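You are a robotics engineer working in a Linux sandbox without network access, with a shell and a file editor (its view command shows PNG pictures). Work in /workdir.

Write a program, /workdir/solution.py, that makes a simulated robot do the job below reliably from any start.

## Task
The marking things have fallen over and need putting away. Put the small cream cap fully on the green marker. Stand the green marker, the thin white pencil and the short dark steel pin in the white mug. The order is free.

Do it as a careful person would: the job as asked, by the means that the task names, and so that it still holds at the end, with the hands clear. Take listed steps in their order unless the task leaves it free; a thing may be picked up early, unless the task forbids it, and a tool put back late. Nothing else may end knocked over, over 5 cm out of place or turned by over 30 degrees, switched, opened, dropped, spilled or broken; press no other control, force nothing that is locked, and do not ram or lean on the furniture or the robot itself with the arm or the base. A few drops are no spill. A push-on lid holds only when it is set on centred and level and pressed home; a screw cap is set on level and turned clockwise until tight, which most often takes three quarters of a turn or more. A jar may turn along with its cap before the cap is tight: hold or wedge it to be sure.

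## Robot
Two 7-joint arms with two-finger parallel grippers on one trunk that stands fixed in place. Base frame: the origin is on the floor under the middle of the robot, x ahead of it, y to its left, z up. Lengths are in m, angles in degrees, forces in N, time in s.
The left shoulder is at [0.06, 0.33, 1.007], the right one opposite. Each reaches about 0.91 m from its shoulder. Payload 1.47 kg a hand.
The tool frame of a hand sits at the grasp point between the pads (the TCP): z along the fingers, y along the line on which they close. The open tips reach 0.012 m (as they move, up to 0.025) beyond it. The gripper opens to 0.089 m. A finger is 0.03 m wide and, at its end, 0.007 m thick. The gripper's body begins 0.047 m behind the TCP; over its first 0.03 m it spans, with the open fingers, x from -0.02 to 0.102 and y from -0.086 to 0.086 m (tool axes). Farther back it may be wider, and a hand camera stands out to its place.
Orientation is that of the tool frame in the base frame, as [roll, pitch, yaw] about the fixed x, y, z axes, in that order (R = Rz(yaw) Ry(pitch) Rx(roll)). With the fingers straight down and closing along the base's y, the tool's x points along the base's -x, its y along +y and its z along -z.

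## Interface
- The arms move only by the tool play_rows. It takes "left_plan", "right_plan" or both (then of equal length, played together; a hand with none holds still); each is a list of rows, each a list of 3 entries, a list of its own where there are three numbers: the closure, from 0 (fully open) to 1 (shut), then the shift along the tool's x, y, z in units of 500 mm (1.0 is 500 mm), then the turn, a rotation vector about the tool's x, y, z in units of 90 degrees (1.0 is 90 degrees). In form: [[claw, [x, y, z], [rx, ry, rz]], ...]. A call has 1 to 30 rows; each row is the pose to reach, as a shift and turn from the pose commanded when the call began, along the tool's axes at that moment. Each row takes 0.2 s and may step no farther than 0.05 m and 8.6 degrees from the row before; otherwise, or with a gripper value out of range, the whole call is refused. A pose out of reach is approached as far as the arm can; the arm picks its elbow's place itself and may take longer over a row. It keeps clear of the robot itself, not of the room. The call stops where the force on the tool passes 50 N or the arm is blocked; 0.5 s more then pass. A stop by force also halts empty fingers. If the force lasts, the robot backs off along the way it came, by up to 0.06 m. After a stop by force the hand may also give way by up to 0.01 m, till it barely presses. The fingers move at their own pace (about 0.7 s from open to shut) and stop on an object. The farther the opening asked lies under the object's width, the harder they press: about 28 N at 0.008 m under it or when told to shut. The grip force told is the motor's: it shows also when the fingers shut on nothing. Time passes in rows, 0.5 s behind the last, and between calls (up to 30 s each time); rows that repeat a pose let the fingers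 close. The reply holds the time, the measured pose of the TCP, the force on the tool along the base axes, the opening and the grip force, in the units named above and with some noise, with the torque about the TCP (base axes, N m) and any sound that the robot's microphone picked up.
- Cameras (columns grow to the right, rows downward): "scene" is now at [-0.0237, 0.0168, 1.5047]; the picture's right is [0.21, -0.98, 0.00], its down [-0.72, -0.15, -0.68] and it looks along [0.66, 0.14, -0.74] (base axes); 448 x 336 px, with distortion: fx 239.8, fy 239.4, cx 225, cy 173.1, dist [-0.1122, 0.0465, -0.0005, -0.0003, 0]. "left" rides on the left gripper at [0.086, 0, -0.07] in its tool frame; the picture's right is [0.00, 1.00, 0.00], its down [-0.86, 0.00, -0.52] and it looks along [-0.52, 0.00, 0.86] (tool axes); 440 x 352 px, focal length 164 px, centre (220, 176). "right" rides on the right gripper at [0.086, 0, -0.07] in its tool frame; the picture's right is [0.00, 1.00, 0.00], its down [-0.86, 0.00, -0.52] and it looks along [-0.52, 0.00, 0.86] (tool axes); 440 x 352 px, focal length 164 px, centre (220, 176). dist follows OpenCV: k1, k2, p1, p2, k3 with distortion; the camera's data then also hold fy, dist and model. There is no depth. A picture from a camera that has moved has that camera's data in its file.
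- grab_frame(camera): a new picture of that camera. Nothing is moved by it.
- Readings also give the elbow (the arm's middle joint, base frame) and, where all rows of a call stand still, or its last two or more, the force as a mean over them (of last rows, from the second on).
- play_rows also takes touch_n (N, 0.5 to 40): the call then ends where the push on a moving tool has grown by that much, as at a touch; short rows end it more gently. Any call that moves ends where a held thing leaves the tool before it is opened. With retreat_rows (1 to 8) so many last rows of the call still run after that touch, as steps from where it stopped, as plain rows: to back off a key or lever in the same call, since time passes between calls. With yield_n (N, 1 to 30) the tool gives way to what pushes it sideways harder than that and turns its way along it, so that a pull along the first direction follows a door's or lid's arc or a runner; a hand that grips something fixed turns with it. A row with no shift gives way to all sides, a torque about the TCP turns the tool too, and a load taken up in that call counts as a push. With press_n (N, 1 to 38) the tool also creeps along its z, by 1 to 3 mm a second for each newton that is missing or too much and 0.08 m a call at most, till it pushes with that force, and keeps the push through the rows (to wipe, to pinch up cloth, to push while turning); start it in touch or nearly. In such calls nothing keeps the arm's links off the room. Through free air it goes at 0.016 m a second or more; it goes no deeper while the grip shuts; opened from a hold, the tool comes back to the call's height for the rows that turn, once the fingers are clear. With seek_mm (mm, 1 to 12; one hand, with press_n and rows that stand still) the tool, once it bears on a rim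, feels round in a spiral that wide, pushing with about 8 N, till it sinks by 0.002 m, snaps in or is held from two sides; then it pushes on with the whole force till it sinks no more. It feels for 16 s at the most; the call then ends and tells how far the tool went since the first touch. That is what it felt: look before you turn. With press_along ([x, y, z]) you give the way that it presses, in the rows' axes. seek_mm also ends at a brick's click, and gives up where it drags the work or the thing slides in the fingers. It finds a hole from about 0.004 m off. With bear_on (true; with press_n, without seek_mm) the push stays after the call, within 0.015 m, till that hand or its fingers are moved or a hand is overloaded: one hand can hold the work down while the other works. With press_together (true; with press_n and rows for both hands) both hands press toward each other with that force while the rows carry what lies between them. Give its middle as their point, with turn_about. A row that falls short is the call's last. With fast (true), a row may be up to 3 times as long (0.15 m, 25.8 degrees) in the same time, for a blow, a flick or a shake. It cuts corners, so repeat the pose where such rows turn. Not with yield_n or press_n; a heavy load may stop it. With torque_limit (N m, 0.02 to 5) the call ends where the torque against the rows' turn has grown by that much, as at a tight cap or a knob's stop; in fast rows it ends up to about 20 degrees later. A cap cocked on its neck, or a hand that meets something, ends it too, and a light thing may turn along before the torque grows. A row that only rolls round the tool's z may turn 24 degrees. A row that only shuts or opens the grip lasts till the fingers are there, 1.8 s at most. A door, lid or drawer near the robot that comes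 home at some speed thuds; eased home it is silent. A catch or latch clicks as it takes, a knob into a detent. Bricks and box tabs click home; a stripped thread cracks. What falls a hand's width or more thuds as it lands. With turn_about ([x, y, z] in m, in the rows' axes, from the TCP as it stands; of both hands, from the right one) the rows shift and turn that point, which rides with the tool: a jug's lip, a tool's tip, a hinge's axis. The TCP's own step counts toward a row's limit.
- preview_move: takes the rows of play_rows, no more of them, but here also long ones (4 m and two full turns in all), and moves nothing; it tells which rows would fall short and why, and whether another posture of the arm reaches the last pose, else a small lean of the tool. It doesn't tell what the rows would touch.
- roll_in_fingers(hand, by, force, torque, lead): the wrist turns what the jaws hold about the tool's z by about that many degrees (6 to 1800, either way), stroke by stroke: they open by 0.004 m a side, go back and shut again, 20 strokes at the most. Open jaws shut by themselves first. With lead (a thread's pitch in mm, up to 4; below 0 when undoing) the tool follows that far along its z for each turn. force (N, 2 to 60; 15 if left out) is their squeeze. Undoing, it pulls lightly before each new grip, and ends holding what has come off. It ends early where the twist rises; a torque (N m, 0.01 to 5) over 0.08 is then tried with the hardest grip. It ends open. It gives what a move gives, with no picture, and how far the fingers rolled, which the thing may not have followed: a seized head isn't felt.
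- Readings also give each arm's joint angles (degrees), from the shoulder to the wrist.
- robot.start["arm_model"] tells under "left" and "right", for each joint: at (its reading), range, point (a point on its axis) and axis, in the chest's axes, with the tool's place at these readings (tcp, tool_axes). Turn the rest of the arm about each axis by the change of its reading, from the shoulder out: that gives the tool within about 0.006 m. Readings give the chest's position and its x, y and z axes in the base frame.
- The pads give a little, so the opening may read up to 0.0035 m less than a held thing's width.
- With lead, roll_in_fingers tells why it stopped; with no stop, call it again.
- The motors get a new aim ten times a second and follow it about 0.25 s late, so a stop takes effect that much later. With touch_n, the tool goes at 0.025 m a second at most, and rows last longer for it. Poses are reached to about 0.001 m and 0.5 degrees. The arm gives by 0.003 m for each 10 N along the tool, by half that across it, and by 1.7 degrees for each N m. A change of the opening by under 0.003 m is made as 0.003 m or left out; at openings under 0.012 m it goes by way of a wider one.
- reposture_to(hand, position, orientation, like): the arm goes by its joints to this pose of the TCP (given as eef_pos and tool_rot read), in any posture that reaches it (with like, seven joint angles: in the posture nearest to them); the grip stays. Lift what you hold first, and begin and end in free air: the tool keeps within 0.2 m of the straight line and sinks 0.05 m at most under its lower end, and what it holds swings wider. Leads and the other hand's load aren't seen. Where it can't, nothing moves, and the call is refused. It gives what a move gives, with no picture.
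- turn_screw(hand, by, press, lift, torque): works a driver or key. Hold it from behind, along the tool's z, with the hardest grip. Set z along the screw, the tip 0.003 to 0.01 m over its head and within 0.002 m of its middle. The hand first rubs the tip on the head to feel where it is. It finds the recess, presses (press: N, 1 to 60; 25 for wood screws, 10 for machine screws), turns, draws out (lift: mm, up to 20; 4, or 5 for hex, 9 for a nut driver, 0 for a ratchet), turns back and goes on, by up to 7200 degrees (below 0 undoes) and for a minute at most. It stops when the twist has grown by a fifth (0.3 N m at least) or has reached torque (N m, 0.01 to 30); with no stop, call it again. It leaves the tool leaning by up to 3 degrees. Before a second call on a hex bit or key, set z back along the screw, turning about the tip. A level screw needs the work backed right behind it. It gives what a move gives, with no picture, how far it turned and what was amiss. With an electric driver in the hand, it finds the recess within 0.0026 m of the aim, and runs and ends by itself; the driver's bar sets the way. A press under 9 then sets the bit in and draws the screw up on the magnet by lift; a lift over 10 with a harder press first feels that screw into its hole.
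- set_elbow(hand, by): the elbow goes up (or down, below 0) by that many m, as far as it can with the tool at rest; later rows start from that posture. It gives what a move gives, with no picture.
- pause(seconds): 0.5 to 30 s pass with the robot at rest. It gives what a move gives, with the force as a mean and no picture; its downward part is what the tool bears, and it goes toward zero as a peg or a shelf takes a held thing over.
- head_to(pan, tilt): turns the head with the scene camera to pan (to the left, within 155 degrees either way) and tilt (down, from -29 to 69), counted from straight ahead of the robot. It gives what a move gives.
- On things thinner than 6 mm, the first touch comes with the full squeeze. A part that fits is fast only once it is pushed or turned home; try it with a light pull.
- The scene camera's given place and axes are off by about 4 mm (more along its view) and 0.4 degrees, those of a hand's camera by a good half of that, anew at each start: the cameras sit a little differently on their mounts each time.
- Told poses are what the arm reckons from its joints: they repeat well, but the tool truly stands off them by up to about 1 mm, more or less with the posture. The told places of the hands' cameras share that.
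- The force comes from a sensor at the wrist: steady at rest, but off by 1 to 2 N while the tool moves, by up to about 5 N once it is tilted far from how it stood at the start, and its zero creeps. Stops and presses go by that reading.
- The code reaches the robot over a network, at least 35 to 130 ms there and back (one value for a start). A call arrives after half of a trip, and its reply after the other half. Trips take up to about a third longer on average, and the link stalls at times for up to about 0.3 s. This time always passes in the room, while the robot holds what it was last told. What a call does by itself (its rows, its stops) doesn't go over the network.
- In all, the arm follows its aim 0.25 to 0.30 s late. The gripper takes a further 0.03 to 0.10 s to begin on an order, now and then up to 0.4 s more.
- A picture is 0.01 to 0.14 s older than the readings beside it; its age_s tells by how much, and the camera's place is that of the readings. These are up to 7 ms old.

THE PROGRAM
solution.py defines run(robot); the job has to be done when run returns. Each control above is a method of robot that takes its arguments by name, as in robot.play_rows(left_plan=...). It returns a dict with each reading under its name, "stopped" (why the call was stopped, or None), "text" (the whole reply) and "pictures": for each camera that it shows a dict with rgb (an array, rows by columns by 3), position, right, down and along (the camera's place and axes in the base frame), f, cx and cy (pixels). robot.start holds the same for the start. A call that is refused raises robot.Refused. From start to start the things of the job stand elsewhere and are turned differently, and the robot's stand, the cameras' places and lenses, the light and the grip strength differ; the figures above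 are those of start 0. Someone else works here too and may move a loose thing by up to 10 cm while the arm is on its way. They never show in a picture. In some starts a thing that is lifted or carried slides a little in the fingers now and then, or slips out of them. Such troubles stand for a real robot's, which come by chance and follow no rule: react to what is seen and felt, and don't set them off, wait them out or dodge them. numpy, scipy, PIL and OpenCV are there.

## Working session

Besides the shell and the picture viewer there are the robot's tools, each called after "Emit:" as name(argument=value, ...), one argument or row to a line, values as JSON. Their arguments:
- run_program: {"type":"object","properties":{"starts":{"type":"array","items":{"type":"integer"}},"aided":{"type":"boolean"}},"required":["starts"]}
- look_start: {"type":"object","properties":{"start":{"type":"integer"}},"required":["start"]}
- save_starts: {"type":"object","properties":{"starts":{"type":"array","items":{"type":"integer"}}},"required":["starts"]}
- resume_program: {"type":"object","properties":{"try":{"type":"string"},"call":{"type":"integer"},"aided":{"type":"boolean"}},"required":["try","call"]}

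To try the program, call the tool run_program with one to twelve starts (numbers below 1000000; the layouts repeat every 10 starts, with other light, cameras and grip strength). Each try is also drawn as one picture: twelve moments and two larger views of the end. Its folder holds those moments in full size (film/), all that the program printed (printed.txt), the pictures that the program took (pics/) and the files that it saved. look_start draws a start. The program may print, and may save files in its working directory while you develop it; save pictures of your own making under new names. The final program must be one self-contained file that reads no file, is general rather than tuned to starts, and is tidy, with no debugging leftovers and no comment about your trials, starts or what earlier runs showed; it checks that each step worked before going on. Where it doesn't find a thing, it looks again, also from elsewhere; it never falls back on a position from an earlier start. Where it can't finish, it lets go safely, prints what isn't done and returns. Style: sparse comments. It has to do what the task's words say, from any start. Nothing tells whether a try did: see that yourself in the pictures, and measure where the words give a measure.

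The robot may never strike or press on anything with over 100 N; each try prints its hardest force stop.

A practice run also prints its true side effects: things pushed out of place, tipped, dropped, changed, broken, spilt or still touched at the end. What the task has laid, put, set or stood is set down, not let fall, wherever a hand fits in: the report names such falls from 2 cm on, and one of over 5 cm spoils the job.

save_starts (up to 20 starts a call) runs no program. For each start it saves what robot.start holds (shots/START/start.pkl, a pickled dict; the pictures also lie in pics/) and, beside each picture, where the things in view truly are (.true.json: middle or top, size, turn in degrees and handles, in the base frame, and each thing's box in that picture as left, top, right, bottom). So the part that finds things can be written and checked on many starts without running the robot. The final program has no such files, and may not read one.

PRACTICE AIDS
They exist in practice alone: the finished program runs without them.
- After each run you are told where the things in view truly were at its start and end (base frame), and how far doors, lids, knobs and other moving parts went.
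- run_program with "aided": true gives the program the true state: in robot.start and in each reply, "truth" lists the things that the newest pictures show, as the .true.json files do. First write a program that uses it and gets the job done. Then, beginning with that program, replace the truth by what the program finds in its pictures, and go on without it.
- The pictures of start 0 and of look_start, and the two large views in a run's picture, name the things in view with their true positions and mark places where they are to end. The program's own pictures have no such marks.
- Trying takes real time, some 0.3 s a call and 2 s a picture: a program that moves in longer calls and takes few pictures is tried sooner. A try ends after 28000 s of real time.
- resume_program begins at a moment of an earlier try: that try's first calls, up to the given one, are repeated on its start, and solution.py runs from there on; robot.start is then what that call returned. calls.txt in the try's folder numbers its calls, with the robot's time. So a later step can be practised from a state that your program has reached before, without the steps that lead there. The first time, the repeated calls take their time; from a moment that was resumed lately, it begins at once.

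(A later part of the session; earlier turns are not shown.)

View /workdir/runs/008_start0/film.png

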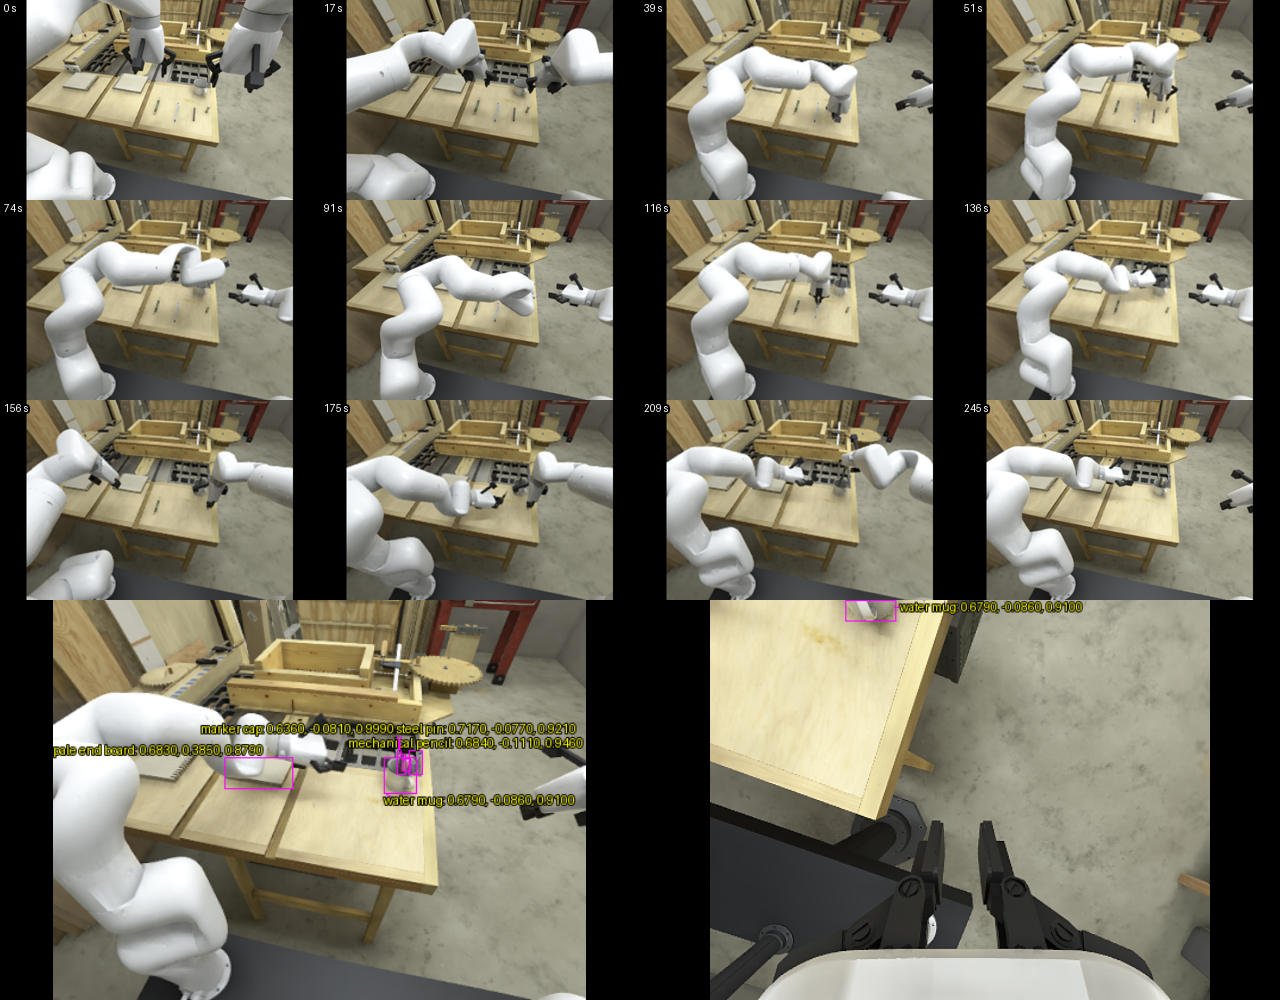

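Emit:
run_program(
  starts=[1,2,3,4,5,6,7,8,9,10,11,12],
  aided=true,
)

```text
start 1: the program ran to its end; ended at 272 s after 160 calls; force stops 0; side effects: marker on the floor; marker/cap is still touched; marker was dropped, not set down; picture: runs/009_start1/film.png
truly, at the start (base frame, m): timber marker middle [0.571, 0.209, 0.876], turned -90.0 degrees; water mug middle [0.734, -0.041, 0.91], turned -142.0 degrees; mechanical pencil middle [0.543, 0.089, 0.874], turned -90.0 degrees; steel pin middle [0.547, -0.01, 0.875], turned -90.0 degrees; marker cap middle [0.58, -0.081, 0.897], turned -90.0 degrees
truly, at the end (base frame, m): timber marker middle [0.168, 0.537, 0.007], turned -46.0 degrees; water mug middle [0.734, -0.041, 0.91], turned -142.0 degrees; mechanical pencil middle [0.746, -0.064, 0.941], turned -120.0 degrees; steel pin middle [0.767, -0.032, 0.92], turned 104.0 degrees; marker cap middle [0.423, -0.329, 1.107], turned -161.0 degrees; pale end board middle [0.733, 0.435, 0.879], turned -128.0 degrees
sked; the commanded pose now lies on the row's line, as far along as the tool got
  [52] MOVED mechanical pencil [0.747, -0.063, 0.946] -> [0.746, -0.064, 0.941] yaw -130.0 -121.0 tilt 12 23 tcp [0.7296, -0.059, 0.9946] [0.6405, -0.2054, 1.0152]
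pick cap right 0.17
  [65] in hand marker cap right [ 0.1  0.3 25.3] tilt 0 expected 0 op 0.0148
pick marker left 0.16
  [71] MOVED timber marker [0.571, 0.209, 0.876] -> [0.543, 0.26, 0.877] yaw -90.0 90.0 tilt 90 90 tcp [0.5602, 0.2088, 0.9263] [0.5797, -0.0806, 0.953]
SETBACK moved
pick marker left 1.43
  [85] in hand timber marker left [11.2 -0.1 18.6] tilt 90 expected 90 op 0.0127
  [105] in hand marker cap right [-0.5 -0.6 20.5] tilt 25 expected 25 op 0.0148
  [107] in hand marker cap right [ 0.2 -0.6 15.3] tilt 25 expected 25 op 0.0148
snap  21.78201873824086 stopped in row 7 (right hand): the force on the tool changed by as much as was asked; the commanded pose now lies on the row's line, as far along as the tool got
SETBACK no snap
  [108] in hand marker cap right [-0.6 -0.3  1. ] tilt 25 expected 25 op 0.0148
  [109] in hand timber marker left [ 8.8  0.2 19. ] tilt 154 expected 23 op 0.0127
  [127] in hand marker cap right [ 1.8 -0.5 -1. ] tilt 25 expected 25 op 0.0148
snap  25.75499116672441 stopped in row 11 (right hand): the force on the tool changed by as much as was asked; the commanded pose now lies on the row's line, as far along as the tool got
SETBACK no snap
  [152] in hand marker cap right [ 6.6 -0.1 -5. ] tilt 30 expected 25 op 0.0148
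snap  23.371803012996793 stopped in row 10 (right hand): the force on the tool changed by as much as was asked; the commanded pose now lies on the row's line, as far along as the tool got
SETBACK no snap
  [154] in hand timber marker left [ 4.   0.2 18.4] tilt 59 expected 63 op 0.0127
  [156] heard thud, thud, thud stop None
  [156] MOVED timber marker [0.433, 0.323, 1.089] -> [0.231, 0.47, 0.01] yaw -116.0 -47.0 tilt 59 89 tcp [0.4221, 0.3274, 1.1036] [0.4196, -0.3301, 1.0994]
  [157] MOVED timber marker [0.231, 0.47, 0.01] -> [0.168, 0.537, 0.007] yaw -47.0 -46.0 tilt 89 90 tcp [0.6539, 0.1497, 1.015] [0.4195, -0.3301, 1.0995]
FINAL {'pin': 19.0, 'pencil': 11.0, 'capped marker': 5.0} {'pin': 0.005, 'pencil': 0.001, 'capped marker': 0.003} {'timber marker': (90, [-0.002, 0.015]), 'water mug': (0, [0.87, 0.95]), 'mechanical pencil': (23, [0.872, 1.011]), 'steel pin': (158, [0.873, 0.966]), 'marker cap': (7, [1.079, 1.135]), 'pale end board': (90, [0.87, 0.889])}

start 2: the program ran to its end; ended at 245 s after 136 calls; force stops 0; side effects: none; picture: runs/009_start2/film.png
truly, at the start (base frame, m): timber marker middle [0.521, 0.109, 0.876], turned -90.0 degrees; water mug middle [0.691, 0.088, 0.91], turned 169.0 degrees; mechanical pencil middle [0.493, -0.011, 0.874], turned -90.0 degrees; steel pin middle [0.497, -0.11, 0.875], turned -90.0 degrees; marker cap middle [0.53, -0.181, 0.897], turned -90.0 degrees
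truly, at the end (base frame, m): timber marker middle [0.66, 0.084, 0.945], turned -139.0 degrees; water mug middle [0.676, 0.088, 0.91], turned 167.0 degrees; mechanical pencil middle [0.708, 0.113, 0.946], turned -39.0 degrees; steel pin middle [0.746, 0.085, 0.917], turned -74.0 degrees; marker cap middle [0.649, 0.083, 1.009], turned -151.0 degrees; pale end board middle [0.683, 0.335, 0.879], turned -128.0 degrees; throat plate middle [0.97, 0.306, 0.863], turned -90.0 degrees
ing left the tool; the commanded pose is now the measured one
  [20] in hand steel pin left [-39.6 -16.7  50.7] tilt 90 expected 90 op 0.0
SETBACK the pin slipped out of the left hand
pick pin left 0.18
  [33] in hand steel pin left [-43.7   0.1  21.3] tilt 90 expected 90 op 0.0101
stand pin 0.41 0 [ 0.94 -0.   -0.33] out [0.002 0.    0.004]
  [37] in hand steel pin left [-36.6   0.6  44.4] tilt 136 expected 67 op 0.0101
  [40] MOVED water mug [0.691, 0.088, 0.91] -> [0.679, 0.088, 0.91] yaw 169.0 168.0 tilt 0 0 tcp [0.7183, 0.0854, 0.9798] [0.6293, -0.1036, 1.0147]
  [41] MOVED water mug [0.679, 0.088, 0.91] -> [0.676, 0.088, 0.91] yaw 168.0 167.0 tilt 0 0 tcp [0.718, 0.0846, 0.9711] [0.6293, -0.1036, 1.0147]
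floor 0.0036209773057984673 stopped in row 12 (left hand): the force on the tool changed by as much as was asked; the commanded pose now lies on the row's line, as far along as the tool got
  [42] MOVED steel pin [0.747, 0.085, 0.922] -> [0.747, 0.085, 0.917] yaw -76.0 -74.0 tilt 163 166 tcp [0.718, 0.0846, 0.9711] [0.6293, -0.1036, 1.0147]
pick pencil right 0.18
  [57] in hand mechanical pencil right [-46.4  -0.1  21.4] tilt 90 expected 90 op 0.0094
stand pencil 0.78 60 [ 0.65  0.75 -0.08] out [0.012 0.021 0.004]
floor 0.00018858250748743366 stopped in row 15 (right hand): the force on the tool changed by as much as was asked; the commanded pose now lies on the row's line, as far along as the tool got
pick cap right 0.15
  [79] in hand marker cap right [ 0.4  0.2 25. ] tilt 0 expected 0 op 0.0148
pick marker left 0.18
  [91] in hand timber marker left [20.2 -0.2 19.4] tilt 90 expected 90 op 0.0129
  [105] heard snap stop None
snap snap 10.665006440306437 None
  [117] in hand timber marker right [-55.8  -0.4  69. ] tilt 25 expected 25 op 0.0148
  [117] in hand marker cap right [-9.8 -0.1 21.3] tilt 25 expected 25 op 0.0148
stand capped marker 0.39 180 [ 0.71  0.35 -0.61] out [-0.02   0.     0.004]
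floor 0.00045121169343609324 stopped in row 17 (right hand): the force on the tool changed by as much as was asked; the commanded pose now lies on the row's line, as far along as the tool got
FINAL {'pin': 19.0, 'pencil': 5.0, 'capped marker': 8.0} {'pin': 0.005, 'pencil': 0.003, 'capped marker': 0.001} {'timber marker': (9, [0.873, 1.016]), 'water mug': (0, [0.87, 0.95]), 'mechanical pencil': (9, [0.873, 1.019]), 'steel pin': (166, [0.87, 0.965]), 'marker cap': (9, [0.98, 1.038]), 'pale end board': (90, [0.87, 0.889]), 'throat plate': (0, [0.857, 0.869])}

start 3: the program ran to its end; ended at 241 s after 127 calls; force stops 0; side effects: none; picture: runs/009_start3/film.png
truly, at the start (base frame, m): timber marker middle [0.571, 0.209, 0.876], turned -90.0 degrees; water mug middle [0.723, 0.044, 0.91], turned 83.0 degrees; mechanical pencil middle [0.543, 0.089, 0.874], turned -90.0 degrees; steel pin middle [0.547, -0.01, 0.875], turned -90.0 degrees; marker cap middle [0.58, -0.081, 0.897], turned -90.0 degrees
truly, at the end (base frame, m): timber marker middle [0.688, 0.028, 0.945], turned -142.0 degrees; water mug middle [0.721, 0.044, 0.91], turned 81.0 degrees; mechanical pencil middle [0.727, 0.062, 0.947], turned 126.0 degrees; steel pin middle [0.738, 0.027, 0.919], turned 102.0 degrees; marker cap middle [0.682, 0.027, 1.01], turned -151.0 degrees; pale end board middle [0.733, 0.435, 0.879], turned -128.0 degrees
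{'pin': 19.0, 'pencil': 8.0, 'capped marker': 5.0} {'pin': 0.005, 'pencil': 0.001, 'capped marker': 0.001}
pick pin left 0.67
  [20] in hand steel pin left [-44.1  -0.2  20.7] tilt 90 expected 90 op 0.0099
stand pin 0.38 0 [ 0.94 -0.   -0.33] out [0.002 0.    0.004]
  [24] in hand steel pin left [-44.6   1.8  20.5] tilt 114 expected 66 op 0.0099
  [27] in hand steel pin left [-46.2   0.6  20. ] tilt 161 expected 19 op 0.0099
floor 0.004934494070509388 stopped in row 12 (left hand): the force on the tool changed by as much as was asked; the commanded pose now lies on the row's line, as far along as the tool got
  [29] MOVED steel pin [0.736, 0.027, 0.921] -> [0.741, 0.027, 0.919] yaw 105.0 103.0 tilt 162 156 tcp [0.7324, 0.0276, 0.9715] [0.6305, -0.1545, 1.0157]
pick pencil right 0.58
  [48] in hand mechanical pencil right [-46.9   0.6  22.1] tilt 90 expected 90 op 0.008
stand pencil 0.64 75 [ 0.79  0.6  -0.11] out [0.006 0.022 0.004]
  [53] in hand mechanical pencil right [-48.1  -1.   22.8] tilt 172 expected 8 op 0.008
floor 0.0012065739849443924 stopped in row 14 (right hand): the force on the tool changed by as much as was asked; the commanded pose now lies on the row's line, as far along as the tool got
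pick cap right 0.17
  [70] in hand marker cap right [-0.2  0.4 25.5] tilt 0 expected 0 op 0.0147
pick marker left 0.16
  [82] in hand timber marker left [10.1  0.4 19.7] tilt 89 expected 90 op 0.0128
  [96] heard snap stop None
snap snap 10.60625478052717 None
  [97] in hand marker cap right [-1.1 -0.6 23.8] tilt 26 expected 25 op 0.0147
  [108] in hand timber marker right [-55.6  -0.4  66.8] tilt 25 expected 25 op 0.0147
  [108] in hand marker cap right [-9.7 -0.3 20.5] tilt 25 expected 25 op 0.0147
stand capped marker 0.04 180 [ 0.67  0.35 -0.65] out [-0.024  0.     0.004]
floor -0.0012547329307406319 stopped in row 17 (right hand): the force on the tool changed by as much as was asked; the commanded pose now lies on the row's line, as far along as the tool got
FINAL {'pin': 19.0, 'pencil': 8.0, 'capped marker': 5.0} {'pin': 0.005, 'pencil': 0.001, 'capped marker': 0.001} {'timber marker': (5, [0.874, 1.016]), 'water mug': (0, [0.87, 0.95]), 'mechanical pencil': (171, [0.874, 1.02]), 'steel pin': (156, [0.874, 0.965]), 'marker cap': (5, [0.982, 1.038]), 'pale end board': (90, [0.87, 0.889])}

start 4: the program ran to its end; ended at 227 s after 123 calls; force stops 0; side effects: none; picture: runs/009_start4/film.png
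truly, at the start (base frame, m): timber marker middle [0.521, 0.159, 0.876], turned -90.0 degrees; water mug middle [0.687, -0.006, 0.91], turned -157.0 degrees; mechanical pencil middle [0.493, 0.039, 0.874], turned -90.0 degrees; steel pin middle [0.497, -0.06, 0.875], turned -90.0 degrees; marker cap middle [0.53, -0.131, 0.897], turned -90.0 degrees
truly, at the end (base frame, m): timber marker middle [0.686, -0.003, 0.931], turned -93.0 degrees; water mug middle [0.687, -0.006, 0.91], turned -157.0 degrees; mechanical pencil middle [0.711, 0.033, 0.947], turned 128.0 degrees; steel pin middle [0.723, 0.001, 0.92], turned 104.0 degrees; marker cap middle [0.645, 0.009, 0.98], turned -8.0 degrees; pale end board middle [0.683, 0.385, 0.879], turned -128.0 degrees; throat plate middle [0.97, 0.356, 0.863], turned -90.0 degrees
9  0.6  -0.11] out [0.006 0.022 0.004]
  [52] MOVED marker cap [0.53, -0.131, 0.897] -> [0.552, -0.131, 0.883] yaw -90.0 -90.0 tilt 0 100 tcp [0.6068, 0.1804, 1.0146] [0.6948, 0.0243, 1.0063]
  [53] MOVED marker cap [0.552, -0.131, 0.883] -> [0.548, -0.131, 0.877] yaw -90.0 -91.0 tilt 100 90 tcp [0.6068, 0.1803, 1.0146] [0.6948, 0.0241, 0.9951]
floor 0.0002635632207129701 stopped in row 15 (right hand): the force on the tool changed by as much as was asked; the commanded pose now lies on the row's line, as far along as the tool got
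pick cap right 0.16
  [69] in hand marker cap right [-11.9  -0.1  17.6] tilt 90 expected 90 op 0.016
pick marker left 0.15
  [81] in hand timber marker left [ 9.7 -0.7 18.8] tilt 90 expected 90 op 0.0129
  [93] heard snap stop None
snap snap 11.554032347304238 None
  [102] heard None stop stopped in row 5 (right hand): the arm was blocked (forearm on something outside); the commanded pose is now the measured one
  [104] in hand timber marker right [-81.3  -0.7  -1.3] tilt 24 expected 25 op 0.0157
  [104] in hand marker cap right [-16.6   0.6   9.7] tilt 24 expected 25 op 0.0157
stand capped marker 2.38 -60 [ 0.99 -0.07  0.13] out [ 0.012 -0.021  0.004]
  [113] heard None stop stopped in row 14 (right hand): the arm was blocked (forearm on something outside); the commanded pose is now the measured one
floor 0.012075100614143963 stopped in row 14 (right hand): the arm was blocked (forearm on something outside); the commanded pose is now the measured one
  [114] MOVED timber marker [0.718, -0.024, 0.956] -> [0.719, -0.025, 0.945] yaw -172.0 -172.0 tilt 5 6 tcp [0.6068, 0.1801, 1.0158] [0.7075, -0.0309, 1.0358]
  [114] MOVED marker cap [0.72, -0.03, 1.021] -> [0.721, -0.033, 1.01] yaw -93.0 -93.0 tilt 5 6 tcp [0.6068, 0.1801, 1.0158] [0.7075, -0.0309, 1.0358]
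  [115] MOVED timber marker [0.719, -0.025, 0.945] -> [0.686, -0.003, 0.931] yaw -172.0 -92.0 tilt 6 41 tcp [0.6068, 0.1801, 1.0158] [0.6735, -0.0278, 1.0445]
  [115] MOVED marker cap [0.721, -0.033, 1.01] -> [0.645, 0.007, 0.98] yaw -93.0 -8.0 tilt 6 41 tcp [0.6068, 0.1801, 1.0158] [0.6735, -0.0278, 1.0445]
FINAL {'pin': 19.0, 'pencil': 8.0, 'capped marker': 5.0} {'pin': 0.005, 'pencil': 0.001, 'capped marker': 0.001} {'timber marker': (41, [0.872, 0.989]), 'water mug': (0, [0.87, 0.95]), 'mechanical pencil': (171, [0.874, 1.02]), 'steel pin': (159, [0.873, 0.967]), 'marker cap': (41, [0.954, 1.007]), 'pale end board': (90, [0.87, 0.889]), 'throat plate': (0, [0.857, 0.869])}

start 5: the program ran to its end; ended at 216 s after 117 calls; force stops 0; side effects: none; picture: runs/009_start5/film.png
truly, at the start (base frame, m): timber marker middle [0.471, 0.209, 0.876], turned -90.0 degrees; water mug middle [0.587, -0.067, 0.91], turned -50.0 degrees; mechanical pencil middle [0.443, 0.089, 0.874], turned -90.0 degrees; steel pin middle [0.447, -0.01, 0.875], turned -90.0 degrees; marker cap middle [0.48, -0.081, 0.897], turned -90.0 degrees; pale end board middle [0.633, 0.435, 0.879], turned -128.0 degrees
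truly, at the end (base frame, m): timber marker middle [0.546, -0.054, 0.945], turned -139.0 degrees; water mug middle [0.587, -0.067, 0.91], turned -50.0 degrees; mechanical pencil middle [0.577, -0.087, 0.942], turned -121.0 degrees; steel pin middle [0.597, -0.055, 0.92], turned 103.0 degrees; marker cap middle [0.541, -0.056, 1.01], turned -107.0 degrees; pale end board middle [0.633, 0.435, 0.879], turned -128.0 degrees
{'pin': 19.0, 'pencil': 11.0, 'capped marker': 5.0} {'pin': 0.005, 'pencil': 0.003, 'capped marker': 0.001}
pick pin right 0.54
  [20] in hand steel pin right [-43.2   0.2  20.8] tilt 90 expected 90 op 0.01
stand pin 0.42 0 [ 0.94 -0.   -0.33] out [0.002 0.    0.004]
floor 0.0021140059198409 stopped in row 13 (right hand): the force on the tool changed by as much as was asked; the commanded pose now lies on the row's line, as far along as the tool got
  [29] MOVED steel pin [0.594, -0.055, 0.921] -> [0.598, -0.055, 0.92] yaw 104.0 103.0 tilt 161 156 tcp [0.5119, 0.139, 1.015] [0.5882, -0.0545, 0.969]
pick pencil left 0.15
  [44] in hand mechanical pencil left [-47.3  -0.2  22.7] tilt 90 expected 90 op 0.0092
stand pencil 1.08 -90 [ 0.75 -0.64 -0.13] out [-0.    -0.017  0.004]
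floor -0.00042745589732418043 stopped in row 16 (left hand): the force on the tool changed by as much as was asked; the commanded pose now lies on the row's line, as far along as the tool got
  [53] MOVED mechanical pencil [0.577, -0.084, 0.946] -> [0.577, -0.087, 0.942] yaw -131.0 -121.0 tilt 11 22 tcp [0.5605, -0.0792, 0.9944] [0.4848, -0.2366, 1.0161]
pick cap right 0.8
  [66] in hand marker cap right [ 0.2  0.5 24.8] tilt 0 expected 0 op 0.0151
pick marker left 0.13
  [78] in hand timber marker left [11.1 -0.3 18.5] tilt 90 expected 90 op 0.0127
  [89] heard snap stop None
snap snap 9.27033088065413 None
  [97] in hand timber marker right [-55.1  -0.4  68.3] tilt 25 expected 25 op 0.0151
  [97] in hand marker cap right [-8.9  0.8 21.8] tilt 25 expected 25 op 0.0151
stand capped marker 0.04 180 [ 0.68  0.35 -0.65] out [-0.024  0.     0.004]
floor -0.00046201745302210107 stopped in row 16 (right hand): the force on the tool changed by as much as was asked; the commanded pose now lies on the row's line, as far along as the tool got
FINAL {'pin': 19.0, 'pencil': 11.0, 'capped marker': 5.0} {'pin': 0.005, 'pencil': 0.003, 'capped marker': 0.001} {'timber marker': (5, [0.874, 1.016]), 'water mug': (0, [0.87, 0.95]), 'mechanical pencil': (22, [0.872, 1.012]), 'steel pin': (156, [0.873, 0.966]), 'marker cap': (5, [0.982, 1.038]), 'pale end board': (90, [0.87, 0.889])}

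start 6: the program ran to its end; ended at 234 s after 129 calls; force stops 0; side effects: none; picture: runs/009_start6/film.png
truly, at the start (base frame, m): timber marker middle [0.521, 0.159, 0.876], turned -90.0 degrees; water mug middle [0.659, -0.048, 0.91], turned 91.0 degrees; mechanical pencil middle [0.493, 0.039, 0.874], turned -90.0 degrees; steel pin middle [0.497, -0.06, 0.875], turned -90.0 degrees; marker cap middle [0.53, -0.131, 0.897], turned -90.0 degrees
truly, at the end (base frame, m): timber marker middle [0.632, -0.05, 0.945], turned -146.0 degrees; water mug middle [0.659, -0.048, 0.91], turned 91.0 degrees; mechanical pencil middle [0.649, -0.075, 0.93], turned 86.0 degrees; steel pin middle [0.67, -0.081, 0.92], turned 44.0 degrees; marker cap middle [0.623, -0.047, 1.01], turned -143.0 degrees; pale end board middle [0.683, 0.385, 0.879], turned -128.0 degrees

floor 0.0019882029173633464 stopped in row 14 (left hand): the force on the tool changed by as much as was asked; the commanded pose now lies on the row's line, as far along as the tool got
  [30] MOVED steel pin [0.668, -0.079, 0.921] -> [0.67, -0.081, 0.92] yaw 44.0 44.0 tilt 161 158 tcp [0.6653, -0.074, 0.9686] [0.5538, -0.2386, 1.0155]
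pick pencil left 0.17
  [39] MOVED mechanical pencil [0.493, 0.039, 0.874] -> [0.563, 0.045, 0.874] yaw -90.0 -90.0 tilt 90 90 tcp [0.5395, 0.0381, 0.9246] [0.4198, -0.3301, 1.1]
SETBACK moved
pick pencil right 0.6
  [53] in hand mechanical pencil right [-47.5  -0.9  22.1] tilt 90 expected 90 op 0.0081
stand pencil 0.98 75 [ 0.9   0.42 -0.12] out [0.004 0.016 0.004]
  [57] in hand mechanical pencil right [-47.8  -0.9  25.6] tilt 125 expected 59 op 0.0081
floor 0.0021616415647238707 stopped in row 13 (right hand): the force on the tool changed by as much as was asked; the commanded pose now lies on the row's line, as far along as the tool got
  [65] MOVED mechanical pencil [0.669, -0.031, 0.946] -> [0.649, -0.075, 0.93] yaw 117.0 86.0 tilt 170 137 tcp [0.584, 0.1257, 1.0149] [0.6217, -0.0485, 1.0115]
pick cap right 0.3
  [77] in hand marker cap right [ 0.3  0.5 25.3] tilt 0 expected 0 op 0.0152
pick marker left 0.15
  [89] in hand timber marker left [ 9.4  0.4 19.6] tilt 90 expected 90 op 0.0127
  [100] heard snap stop None
snap snap 9.766845329993377 None
  [109] in hand timber marker right [-54.4  -0.2  69.2] tilt 26 expected 25 op 0.0152
  [109] in hand marker cap right [-8.8 -0.4 22.5] tilt 26 expected 25 op 0.0152
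stand capped marker 0.21 150 [ 0.7   0.23 -0.67] out [-0.019  0.011  0.004]
floor -0.00042040064923209997 stopped in row 16 (right hand): the force on the tool changed by as much as was asked; the commanded pose now lies on the row's line, as far along as the tool got
  [120] MOVED timber marker [0.635, -0.05, 0.945] -> [0.632, -0.049, 0.945] yaw -146.0 -146.0 tilt 5 8 tcp [0.5834, 0.1238, 1.0161] [0.6194, -0.0497, 1.0315]
  [120] MOVED marker cap [0.63, -0.048, 1.01] -> [0.624, -0.046, 1.01] yaw -143.0 -143.0 tilt 5 8 tcp [0.5834, 0.1238, 1.0161] [0.6194, -0.0497, 1.0315]
FINAL {'pin': 19.0, 'pencil': 11.0, 'capped marker': 5.0} {'pin': 0.005, 'pencil': 0.003, 'capped marker': 0.003} {'timber marker': (8, [0.874, 1.016]), 'water mug': (0, [0.87, 0.95]), 'mechanical pencil': (137, [0.873, 0.987]), 'steel pin': (158, [0.873, 0.966]), 'marker cap': (8, [0.981, 1.038]), 'pale end board': (90, [0.87, 0.889])}

start 7: the program ran to its end; ended at 289 s after 165 calls; force stops 0; side effects: none; picture: runs/009_start7/film.png
truly, at the start (base frame, m): timber marker middle [0.571, 0.159, 0.876], turned -90.0 degrees; water mug middle [0.741, 0.015, 0.91], turned 37.0 degrees; mechanical pencil middle [0.543, 0.039, 0.874], turned -90.0 degrees; steel pin middle [0.548, -0.06, 0.875], turned -90.0 degrees; marker cap middle [0.58, -0.131, 0.897], turned -90.0 degrees
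truly, at the end (base frame, m): timber marker middle [0.713, 0.024, 0.944], turned -147.0 degrees; water mug middle [0.747, 0.012, 0.91], turned 36.0 degrees; mechanical pencil middle [0.742, 0.036, 0.947], turned 137.0 degrees; steel pin middle [0.755, -0.001, 0.92], turned -53.0 degrees; marker cap middle [0.702, 0.034, 1.008], turned -159.0 degrees; pale end board middle [0.733, 0.385, 0.879], turned -128.0 degrees; throat plate middle [1.02, 0.356, 0.863], turned -90.0 degrees
 of the left hand
pick pin left 0.14
  [56] in hand steel pin left [-42.7   0.9  12.1] tilt 90 expected 90 op 0.0099
stand pin 1.05 -15 [ 0.95 -0.06 -0.31] out [ 0.002 -0.     0.004]
  [60] in hand steel pin left [-42.4  -0.9  15.1] tilt 144 expected 37 op 0.0096
  [66] MOVED water mug [0.741, 0.015, 0.91] -> [0.744, 0.013, 0.91] yaw 37.0 38.0 tilt 0 0 tcp [0.7465, -0.0018, 0.9657] [0.6302, -0.1732, 1.0139]
floor 0.002074597038608794 stopped in row 13 (left hand): the force on the tool changed by as much as was asked; the commanded pose now lies on the row's line, as far along as the tool got
  [67] MOVED water mug [0.744, 0.013, 0.91] -> [0.747, 0.012, 0.91] yaw 38.0 36.0 tilt 0 0 tcp [0.7465, -0.0017, 0.9657] [0.6302, -0.1732, 1.0139]
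  [67] MOVED steel pin [0.748, 0.002, 0.921] -> [0.755, -0.001, 0.92] yaw -50.0 -53.0 tilt 163 157 tcp [0.7465, -0.0017, 0.9657] [0.6302, -0.1732, 1.0139]
pick pencil right 0.57
  [86] in hand mechanical pencil right [-47.1  -1.4  22.1] tilt 90 expected 90 op 0.0081
stand pencil 0.61 75 [ 0.79  0.6  -0.11] out [0.006 0.022 0.004]
floor 0.0006712960026173942 stopped in row 15 (right hand): the force on the tool changed by as much as was asked; the commanded pose now lies on the row's line, as far along as the tool got
pick cap right 0.17
  [108] in hand marker cap right [-0.2  0.1 25.1] tilt 0 expected 0 op 0.0148
pick marker left 0.16
  [120] in hand timber marker left [10.5 -0.3 19.1] tilt 90 expected 90 op 0.0128
  [134] heard snap stop None
snap snap 9.782016566166726 None
  [145] in hand timber marker right [-54.9  -0.6  67.5] tilt 25 expected 25 op 0.0148
  [145] in hand marker cap right [-8.7  0.3 21. ] tilt 25 expected 25 op 0.0148
stand capped marker 0.74 135 [ 0.76  0.17 -0.63] out [-0.011  0.011  0.004]
floor -0.0010995287756634387 stopped in row 17 (right hand): the force on the tool changed by as much as was asked; the commanded pose now lies on the row's line, as far along as the tool got
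  [156] MOVED marker cap [0.704, 0.032, 1.008] -> [0.702, 0.034, 1.008] yaw -159.0 -159.0 tilt 11 12 tcp [0.6347, 0.1809, 1.0149] [0.6926, 0.0312, 1.0284]
FINAL {'pin': 19.0, 'pencil': 8.0, 'capped marker': 11.0} {'pin': 0.005, 'pencil': 0.001, 'capped marker': 0.001} {'timber marker': (12, [0.874, 1.015]), 'water mug': (0, [0.87, 0.95]), 'mechanical pencil': (172, [0.874, 1.02]), 'steel pin': (156, [0.873, 0.966]), 'marker cap': (12, [0.979, 1.037]), 'pale end board': (90, [0.87, 0.889]), 'throat plate': (0, [0.857, 0.869])}

start 8: the program ran to its end; ended at 237 s after 135 calls; force stops 0; side effects: none; picture: runs/009_start8/film.png
truly, at the start (base frame, m): timber marker middle [0.521, 0.159, 0.876], turned -90.0 degrees; water mug middle [0.684, -0.114, 0.91], turned 117.0 degrees; mechanical pencil middle [0.493, 0.039, 0.874], turned -90.0 degrees; steel pin middle [0.497, -0.06, 0.875], turned -90.0 degrees; marker cap middle [0.53, -0.131, 0.897], turned -90.0 degrees
truly, at the end (base frame, m): timber marker middle [0.683, -0.098, 0.945], turned 161.0 degrees; water mug middle [0.684, -0.114, 0.91], turned 117.0 degrees; mechanical pencil middle [0.724, -0.129, 0.946], turned -120.0 degrees; steel pin middle [0.702, -0.146, 0.92], turned 45.0 degrees; marker cap middle [0.68, -0.091, 1.01], turned -168.0 degrees; pale end board middle [0.683, 0.385, 0.879], turned -128.0 degrees
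 out [ 0.001 -0.002  0.004]
floor 0.0024671752841252115 stopped in row 13 (left hand): the force on the tool changed by as much as was asked; the commanded pose now lies on the row's line, as far along as the tool got
pick pencil left 0.17
  [46] in hand mechanical pencil left [-48.5   0.3  22.2] tilt 90 expected 90 op 0.0092
stand pencil 0.67 0 [ 0.86 -0.5  -0.12] out [0.023 0.    0.004]
floor 0.00035886217876801574 stopped in row 16 (left hand): the force on the tool changed by as much as was asked; the commanded pose now lies on the row's line, as far along as the tool got
pick cap right 0.16
  [67] in hand marker cap right [ 0.6  0.6 25. ] tilt 0 expected 0 op 0.0148
pick marker left 0.15
  [73] MOVED timber marker [0.521, 0.159, 0.876] -> [0.563, 0.168, 0.877] yaw -90.0 -90.0 tilt 90 90 tcp [0.5104, 0.1592, 0.9258] [0.5307, -0.1313, 0.9532]
  [74] MOVED timber marker [0.563, 0.168, 0.877] -> [0.574, 0.17, 0.877] yaw -90.0 -90.0 tilt 90 90 tcp None None
SETBACK moved
  [75] MOVED timber marker [0.574, 0.17, 0.877] -> [0.576, 0.172, 0.877] yaw -90.0 -90.0 tilt 90 90 tcp None None
  [76] MOVED timber marker [0.576, 0.172, 0.877] -> [0.605, 0.185, 0.877] yaw -90.0 -90.0 tilt 90 90 tcp [0.5102, 0.1589, 0.9261] [0.5307, -0.1314, 0.953]
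pick marker left 0.17
  [89] in hand timber marker left [10.2  0.1 19.6] tilt 90 expected 90 op 0.0129
  [107] heard snap stop None
snap snap 9.227918245284183 stopped in row 10 (right hand): the force on the tool changed by as much as was asked; the commanded pose now lies on the row's line, as far along as the tool got
  [117] in hand timber marker right [-54.5   0.5  69.5] tilt 25 expected 25 op 0.0148
  [117] in hand marker cap right [-9.1  0.2 23. ] tilt 25 expected 25 op 0.0148
stand capped marker 0.02 105 [ 0.7   0.09 -0.7 ] out [-0.006  0.023  0.004]
floor 8.489400899458488e-05 stopped in row 15 (right hand): the force on the tool changed by as much as was asked; the commanded pose now lies on the row's line, as far along as the tool got
  [126] MOVED marker cap [0.683, -0.094, 1.01] -> [0.682, -0.091, 1.01] yaw -168.0 -168.0 tilt 5 7 tcp [0.6245, 0.064, 1.0156] [0.6725, -0.0943, 1.0325]
FINAL {'pin': 19.0, 'pencil': 8.0, 'capped marker': 5.0} {'pin': 0.005, 'pencil': 0.001, 'capped marker': 0.001} {'timber marker': (7, [0.874, 1.016]), 'water mug': (0, [0.87, 0.95]), 'mechanical pencil': (8, [0.873, 1.019]), 'steel pin': (159, [0.873, 0.967]), 'marker cap': (7, [0.982, 1.038]), 'pale end board': (90, [0.87, 0.889])}

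start 9: the program ran to its end; ended at 242 s after 130 calls; force stops 1, the hardest at 53 N; side effects: none; picture: runs/009_start9/film.png
truly, at the start (base frame, m): timber marker middle [0.521, 0.109, 0.876], turned -90.0 degrees; water mug middle [0.641, -0.198, 0.91], turned -14.0 degrees; mechanical pencil middle [0.493, -0.011, 0.874], turned -90.0 degrees; steel pin middle [0.497, -0.11, 0.875], turned -90.0 degrees; marker cap middle [0.53, -0.181, 0.897], turned -90.0 degrees
truly, at the end (base frame, m): timber marker middle [0.594, -0.195, 0.945], turned -156.0 degrees; water mug middle [0.639, -0.198, 0.91], turned -14.0 degrees; mechanical pencil middle [0.622, -0.161, 0.946], turned -48.0 degrees; steel pin middle [0.649, -0.202, 0.921], turned 87.0 degrees; marker cap middle [0.585, -0.195, 1.009], turned 151.0 degrees; pale end board middle [0.683, 0.335, 0.879], turned -128.0 degrees
.5   1.6  21.4] tilt 124 expected 57 op 0.01
floor 0.003148462879767444 stopped in row 14 (left hand): the force on the tool changed by as much as was asked; the commanded pose now lies on the row's line, as far along as the tool got
  [29] MOVED steel pin [0.646, -0.201, 0.922] -> [0.65, -0.202, 0.921] yaw 88.0 87.0 tilt 170 165 tcp [0.6365, -0.196, 0.9704] [0.4912, -0.3462, 1.0157]
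pick pencil right 0.18
  [44] in hand mechanical pencil right [-47.1   0.   22.9] tilt 90 expected 90 op 0.0092
SETBACK the left hand did not get there (out of reach)
stand pencil 0.41 90 [ 0.79  0.61 -0.09] out [0.    0.023 0.004]
  [52] heard None stop stopped in row 3 (right hand): the force on the tool passed its limit at 53 N (the readings are from after the stop) (hand on the other arm); the commanded pose is now the measured one
SETBACK the right hand did not get there (stopped in row 3 (right hand): the force on the tool passed its limit at 53 N (the readings are from after the stop) (hand on the other arm); the commanded pose is now the measured one)
stand pencil 0.41 90 [ 0.79  0.61 -0.09] out [0.    0.023 0.004]
floor 0.0005037455127711032 stopped in row 15 (right hand): the force on the tool changed by as much as was asked; the commanded pose now lies on the row's line, as far along as the tool got
pick cap right 0.8
  [71] in hand marker cap right [ 0.5 -0.9 25.1] tilt 0 expected 0 op 0.0152
pick marker left 0.15
  [83] in hand timber marker left [10.5  1.1 19.2] tilt 90 expected 90 op 0.0128
  [102] heard snap stop None
snap snap 10.001965046625255 stopped in row 10 (right hand): the force on the tool changed by as much as was asked; the commanded pose now lies on the row's line, as far along as the tool got
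  [112] in hand timber marker right [-56.1   0.5  65.7] tilt 26 expected 25 op 0.0152
  [112] in hand marker cap right [-9.2 -0.5 19.1] tilt 26 expected 25 op 0.0152
stand capped marker -0.3 180 [ 0.78  0.17 -0.61] out [-0.02   0.     0.004]
floor -0.0008960860618079103 stopped in row 18 (right hand): the force on the tool changed by as much as was asked; the commanded pose now lies on the row's line, as far along as the tool got
FINAL {'pin': 12.0, 'pencil': 8.0, 'capped marker': 8.0} {'pin': 0.005, 'pencil': 0.001, 'capped marker': 0.001} {'timber marker': (8, [0.874, 1.016]), 'water mug': (0, [0.87, 0.95]), 'mechanical pencil': (8, [0.873, 1.02]), 'steel pin': (165, [0.874, 0.969]), 'marker cap': (8, [0.981, 1.038]), 'pale end board': (90, [0.87, 0.889])}

start 10: the program ran to its end; ended at 220 s after 116 calls; force stops 0; side effects: none; picture: runs/009_start10/film.png
truly, at the start (base frame, m): timber marker middle [0.521, 0.159, 0.876], turned -90.0 degrees; water mug middle [0.679, -0.086, 0.91], turned -148.0 degrees; mechanical pencil middle [0.493, 0.039, 0.874], turned -90.0 degrees; steel pin middle [0.497, -0.06, 0.875], turned -90.0 degrees; marker cap middle [0.53, -0.131, 0.897], turned -90.0 degrees
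truly, at the end (base frame, m): timber marker middle [0.677, -0.051, 0.945], turned -140.0 degrees; water mug middle [0.679, -0.086, 0.91], turned -148.0 degrees; mechanical pencil middle [0.692, -0.092, 0.928], turned 163.0 degrees; steel pin middle [0.719, -0.077, 0.921], turned 105.0 degrees; marker cap middle [0.674, -0.047, 1.01], turned -155.0 degrees; pale end board middle [0.683, 0.385, 0.879], turned -128.0 degrees
{'pin': 12.0, 'pencil': 11.0, 'capped marker': 5.0} {'pin': 0.005, 'pencil': 0.001, 'capped marker': 0.001}
pick pin left 0.57
  [20] in hand steel pin left [-44.5   0.4  21.3] tilt 90 expected 90 op 0.01
stand pin 0.69 0 [ 0.98  0.   -0.21] out [0.012 0.    0.004]
floor 0.002591733913391958 stopped in row 13 (left hand): the force on the tool changed by as much as was asked; the commanded pose now lies on the row's line, as far along as the tool got
  [29] MOVED steel pin [0.716, -0.077, 0.922] -> [0.719, -0.077, 0.921] yaw 105.0 105.0 tilt 171 168 tcp [0.7032, -0.0774, 0.9701] [0.5803, -0.248, 1.0149]
pick pencil left 0.17
  [44] in hand mechanical pencil left [-45.7   0.1  22. ] tilt 90 expected 90 op 0.0092
stand pencil 0.51 -105 [ 0.56 -0.82 -0.13] out [-0.005 -0.018  0.004]
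floor -0.00014966345313338625 stopped in row 16 (left hand): the force on the tool changed by as much as was asked; the commanded pose now lies on the row's line, as far along as the tool got
  [52] MOVED mechanical pencil [0.685, -0.108, 0.946] -> [0.692, -0.092, 0.928] yaw -143.0 163.0 tilt 11 43 tcp [0.6695, -0.0996, 0.9936] [0.5811, -0.248, 1.0156]
pick cap right 0.16
  [65] in hand marker cap right [-0.4 -0.1 25.7] tilt 0 expected 0 op 0.0149
pick marker left 0.15
  [77] in hand timber marker left [ 8.9  0.  18.4] tilt 90 expected 90 op 0.0127
  [88] heard snap stop None
snap snap 9.630885455103234 None
  [96] in hand timber marker right [-54.4  -0.8  69. ] tilt 25 expected 25 op 0.0149
  [96] in hand marker cap right [-8.5 -0.3 22.5] tilt 25 expected 25 op 0.0149
stand capped marker -0.34 120 [ 0.68  0.25 -0.69] out [-0.012  0.021  0.004]
floor -0.00026303760756807293 stopped in row 16 (right hand): the force on the tool changed by as much as was asked; the commanded pose now lies on the row's line, as far along as the tool got
FINAL {'pin': 12.0, 'pencil': 11.0, 'capped marker': 5.0} {'pin': 0.005, 'pencil': 0.001, 'capped marker': 0.001} {'timber marker': (5, [0.874, 1.016]), 'water mug': (0, [0.87, 0.95]), 'mechanical pencil': (43, [0.871, 0.984]), 'steel pin': (168, [0.874, 0.969]), 'marker cap': (5, [0.982, 1.038]), 'pale end board': (90, [0.87, 0.889])}

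start 11: the program ran to its end; ended at 244 s after 138 calls; force stops 0; side effects: none; picture: runs/009_start11/film.png
truly, at the start (base frame, m): timber marker middle [0.571, 0.209, 0.876], turned -90.0 degrees; water mug middle [0.734, -0.041, 0.91], turned -142.0 degrees; mechanical pencil middle [0.543, 0.089, 0.874], turned -90.0 degrees; steel pin middle [0.547, -0.01, 0.875], turned -90.0 degrees; marker cap middle [0.58, -0.081, 0.897], turned -90.0 degrees
truly, at the end (base frame, m): timber marker middle [0.72, -0.016, 0.944], turned -152.0 degrees; water mug middle [0.734, -0.041, 0.91], turned -142.0 degrees; mechanical pencil middle [0.737, -0.064, 0.945], turned -146.0 degrees; steel pin middle [0.771, -0.033, 0.921], turned -76.0 degrees; marker cap middle [0.709, -0.01, 1.008], turned -163.0 degrees; pale end board middle [0.733, 0.435, 0.879], turned -128.0 degrees
 12.0, 'pencil': 11.0, 'capped marker': 11.0} {'pin': 0.005, 'pencil': 0.001, 'capped marker': 0.001}
pick pin left 0.67
  [20] in hand steel pin left [-43.5  -0.5  21. ] tilt 90 expected 90 op 0.01
stand pin 0.63 0 [ 0.98  0.   -0.2 ] out [0.012 0.    0.004]
  [24] heard None stop stopped in row 5 (left hand): the held thing left the tool; the commanded pose is now the measured one
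  [24] in hand steel pin left [ 46.8  -5.7 190.5] tilt 90 expected 90 op 0.0
SETBACK the pin slipped out of the left hand
pick pin left 0.16
  [37] in hand steel pin left [-43.4  -0.5  21.2] tilt 90 expected 90 op 0.01
stand pin 0.61 0 [ 0.98  0.   -0.21] out [0.012 0.    0.004]
  [44] in hand steel pin left [-45.    0.5  20.4] tilt 168 expected 12 op 0.01
floor 0.0017652984848909314 stopped in row 14 (left hand): the force on the tool changed by as much as was asked; the commanded pose now lies on the row's line, as far along as the tool got
  [48] MOVED steel pin [0.768, -0.032, 0.921] -> [0.771, -0.033, 0.921] yaw -77.0 -76.0 tilt 168 164 tcp [0.757, -0.0319, 0.9694] [0.6404, -0.2055, 1.0151]
pick pencil left 0.18
  [63] in hand mechanical pencil left [-46.7   0.2  22.6] tilt 90 expected 90 op 0.0092
stand pencil 0.59 -105 [ 0.56 -0.82 -0.13] out [-0.005 -0.018  0.004]
floor -0.0003303852196420154 stopped in row 16 (left hand): the force on the tool changed by as much as was asked; the commanded pose now lies on the row's line, as far along as the tool got
pick cap right 0.17
  [85] in hand marker cap right [ 0.3  0.4 26.1] tilt 0 expected 0 op 0.0148
pick marker left 0.16
  [97] in hand timber marker left [ 9.4  0.7 19.4] tilt 90 expected 90 op 0.0128
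  [109] heard snap stop None
snap snap 9.689780063402557 None
  [120] in hand timber marker right [-55.   -0.4  69. ] tilt 25 expected 25 op 0.0148
  [120] in hand marker cap right [-9.8  0.1 21.8] tilt 26 expected 25 op 0.0148
stand capped marker -0.02 150 [ 0.78  0.14 -0.61] out [-0.014  0.008  0.004]
floor 0.00018768587657924662 stopped in row 16 (right hand): the force on the tool changed by as much as was asked; the commanded pose now lies on the row's line, as far along as the tool got
FINAL {'pin': 12.0, 'pencil': 11.0, 'capped marker': 11.0} {'pin': 0.005, 'pencil': 0.001, 'capped marker': 0.001} {'timber marker': (11, [0.873, 1.015]), 'water mug': (0, [0.87, 0.95]), 'mechanical pencil': (14, [0.873, 1.017]), 'steel pin': (164, [0.874, 0.969]), 'marker cap': (11, [0.979, 1.038]), 'pale end board': (90, [0.87, 0.889])}

start 12: the program ran to its end; ended at 242 s after 138 calls; force stops 0; side effects: none; picture: runs/009_start12/film.png
truly, at the start (base frame, m): timber marker middle [0.521, 0.109, 0.876], turned -90.0 degrees; water mug middle [0.691, 0.088, 0.91], turned 169.0 degrees; mechanical pencil middle [0.493, -0.011, 0.874], turned -90.0 degrees; steel pin middle [0.497, -0.11, 0.875], turned -90.0 degrees; marker cap middle [0.53, -0.181, 0.897], turned -90.0 degrees
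truly, at the end (base frame, m): timber marker middle [0.684, 0.063, 0.945], turned -132.0 degrees; water mug middle [0.691, 0.088, 0.91], turned 169.0 degrees; mechanical pencil middle [0.697, 0.116, 0.946], turned -35.0 degrees; steel pin middle [0.731, 0.086, 0.921], turned -69.0 degrees; pale end board middle [0.683, 0.335, 0.879], turned -128.0 degrees; marker cap middle [0.678, 0.057, 1.009], turned -144.0 degrees; throat plate middle [0.97, 0.306, 0.863], turned -90.0 degrees
24] heard None stop stopped in row 4 (left hand): the held thing left the tool; the commanded pose is now the measured one
  [24] in hand steel pin left [ 22.9   0.8 161.5] tilt 90 expected 90 op 0.0
SETBACK the pin slipped out of the left hand
pick pin right 0.14
  [37] in hand steel pin right [-43.   -0.3  21. ] tilt 90 expected 90 op 0.0104
stand pin 0.67 0 [ 0.98  0.   -0.21] out [0.012 0.    0.004]
floor 0.0010167263192650822 stopped in row 15 (right hand): the force on the tool changed by as much as was asked; the commanded pose now lies on the row's line, as far along as the tool got
  [46] MOVED steel pin [0.728, 0.084, 0.922] -> [0.731, 0.085, 0.921] yaw -68.0 -69.0 tilt 12 15 tcp [0.5918, 0.2533, 1.0153] [0.7172, 0.0845, 0.9683]
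pick pencil right 0.18
  [61] in hand mechanical pencil right [-47.3  -0.6  22.8] tilt 90 expected 90 op 0.0094
stand pencil 0.52 105 [ 0.61  0.79 -0.09] out [-0.005  0.02   0.004]
floor -0.00011620424578928645 stopped in row 16 (right hand): the force on the tool changed by as much as was asked; the commanded pose now lies on the row's line, as far along as the tool got
pick cap right 0.15
  [83] in hand marker cap right [-0.3 -1.  25.3] tilt 0 expected 0 op 0.0148
pick marker left 0.15
  [95] in hand timber marker left [10.5 -0.1 19.2] tilt 90 expected 90 op 0.013
  [107] heard snap stop None
snap snap 10.545268473463693 None
  [118] in hand timber marker right [-54.9  -0.3  68.7] tilt 25 expected 25 op 0.0148
  [118] in hand marker cap right [-9.8 -0.5 22. ] tilt 25 expected 25 op 0.0148
stand capped marker -0.31 -135 [ 0.61  0.46 -0.65] out [-0.015 -0.015  0.004]
floor 0.00012375801544539655 stopped in row 17 (right hand): the force on the tool changed by as much as was asked; the commanded pose now lies on the row's line, as far along as the tool got
  [129] MOVED timber marker [0.687, 0.065, 0.945] -> [0.684, 0.063, 0.945] yaw -132.0 -132.0 tilt 5 8 tcp [0.5921, 0.2529, 1.0152] [0.674, 0.0543, 1.0319]
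  [129] MOVED marker cap [0.682, 0.061, 1.01] -> [0.678, 0.057, 1.009] yaw -144.0 -144.0 tilt 5 8 tcp [0.5921, 0.2529, 1.0152] [0.674, 0.0543, 1.0319]
FINAL {'pin': 12.0, 'pencil': 8.0, 'capped marker': 5.0} {'pin': 0.005, 'pencil': 0.003, 'capped marker': 0.003} {'timber marker': (8, [0.874, 1.015]), 'water mug': (0, [0.87, 0.95]), 'mechanical pencil': (10, [0.873, 1.019]), 'steel pin': (15, [0.874, 0.969]), 'marker cap': (8, [0.981, 1.038]), 'pale end board': (90, [0.87, 0.889]), 'throat plate': (0, [0.857, 0.869])}
```

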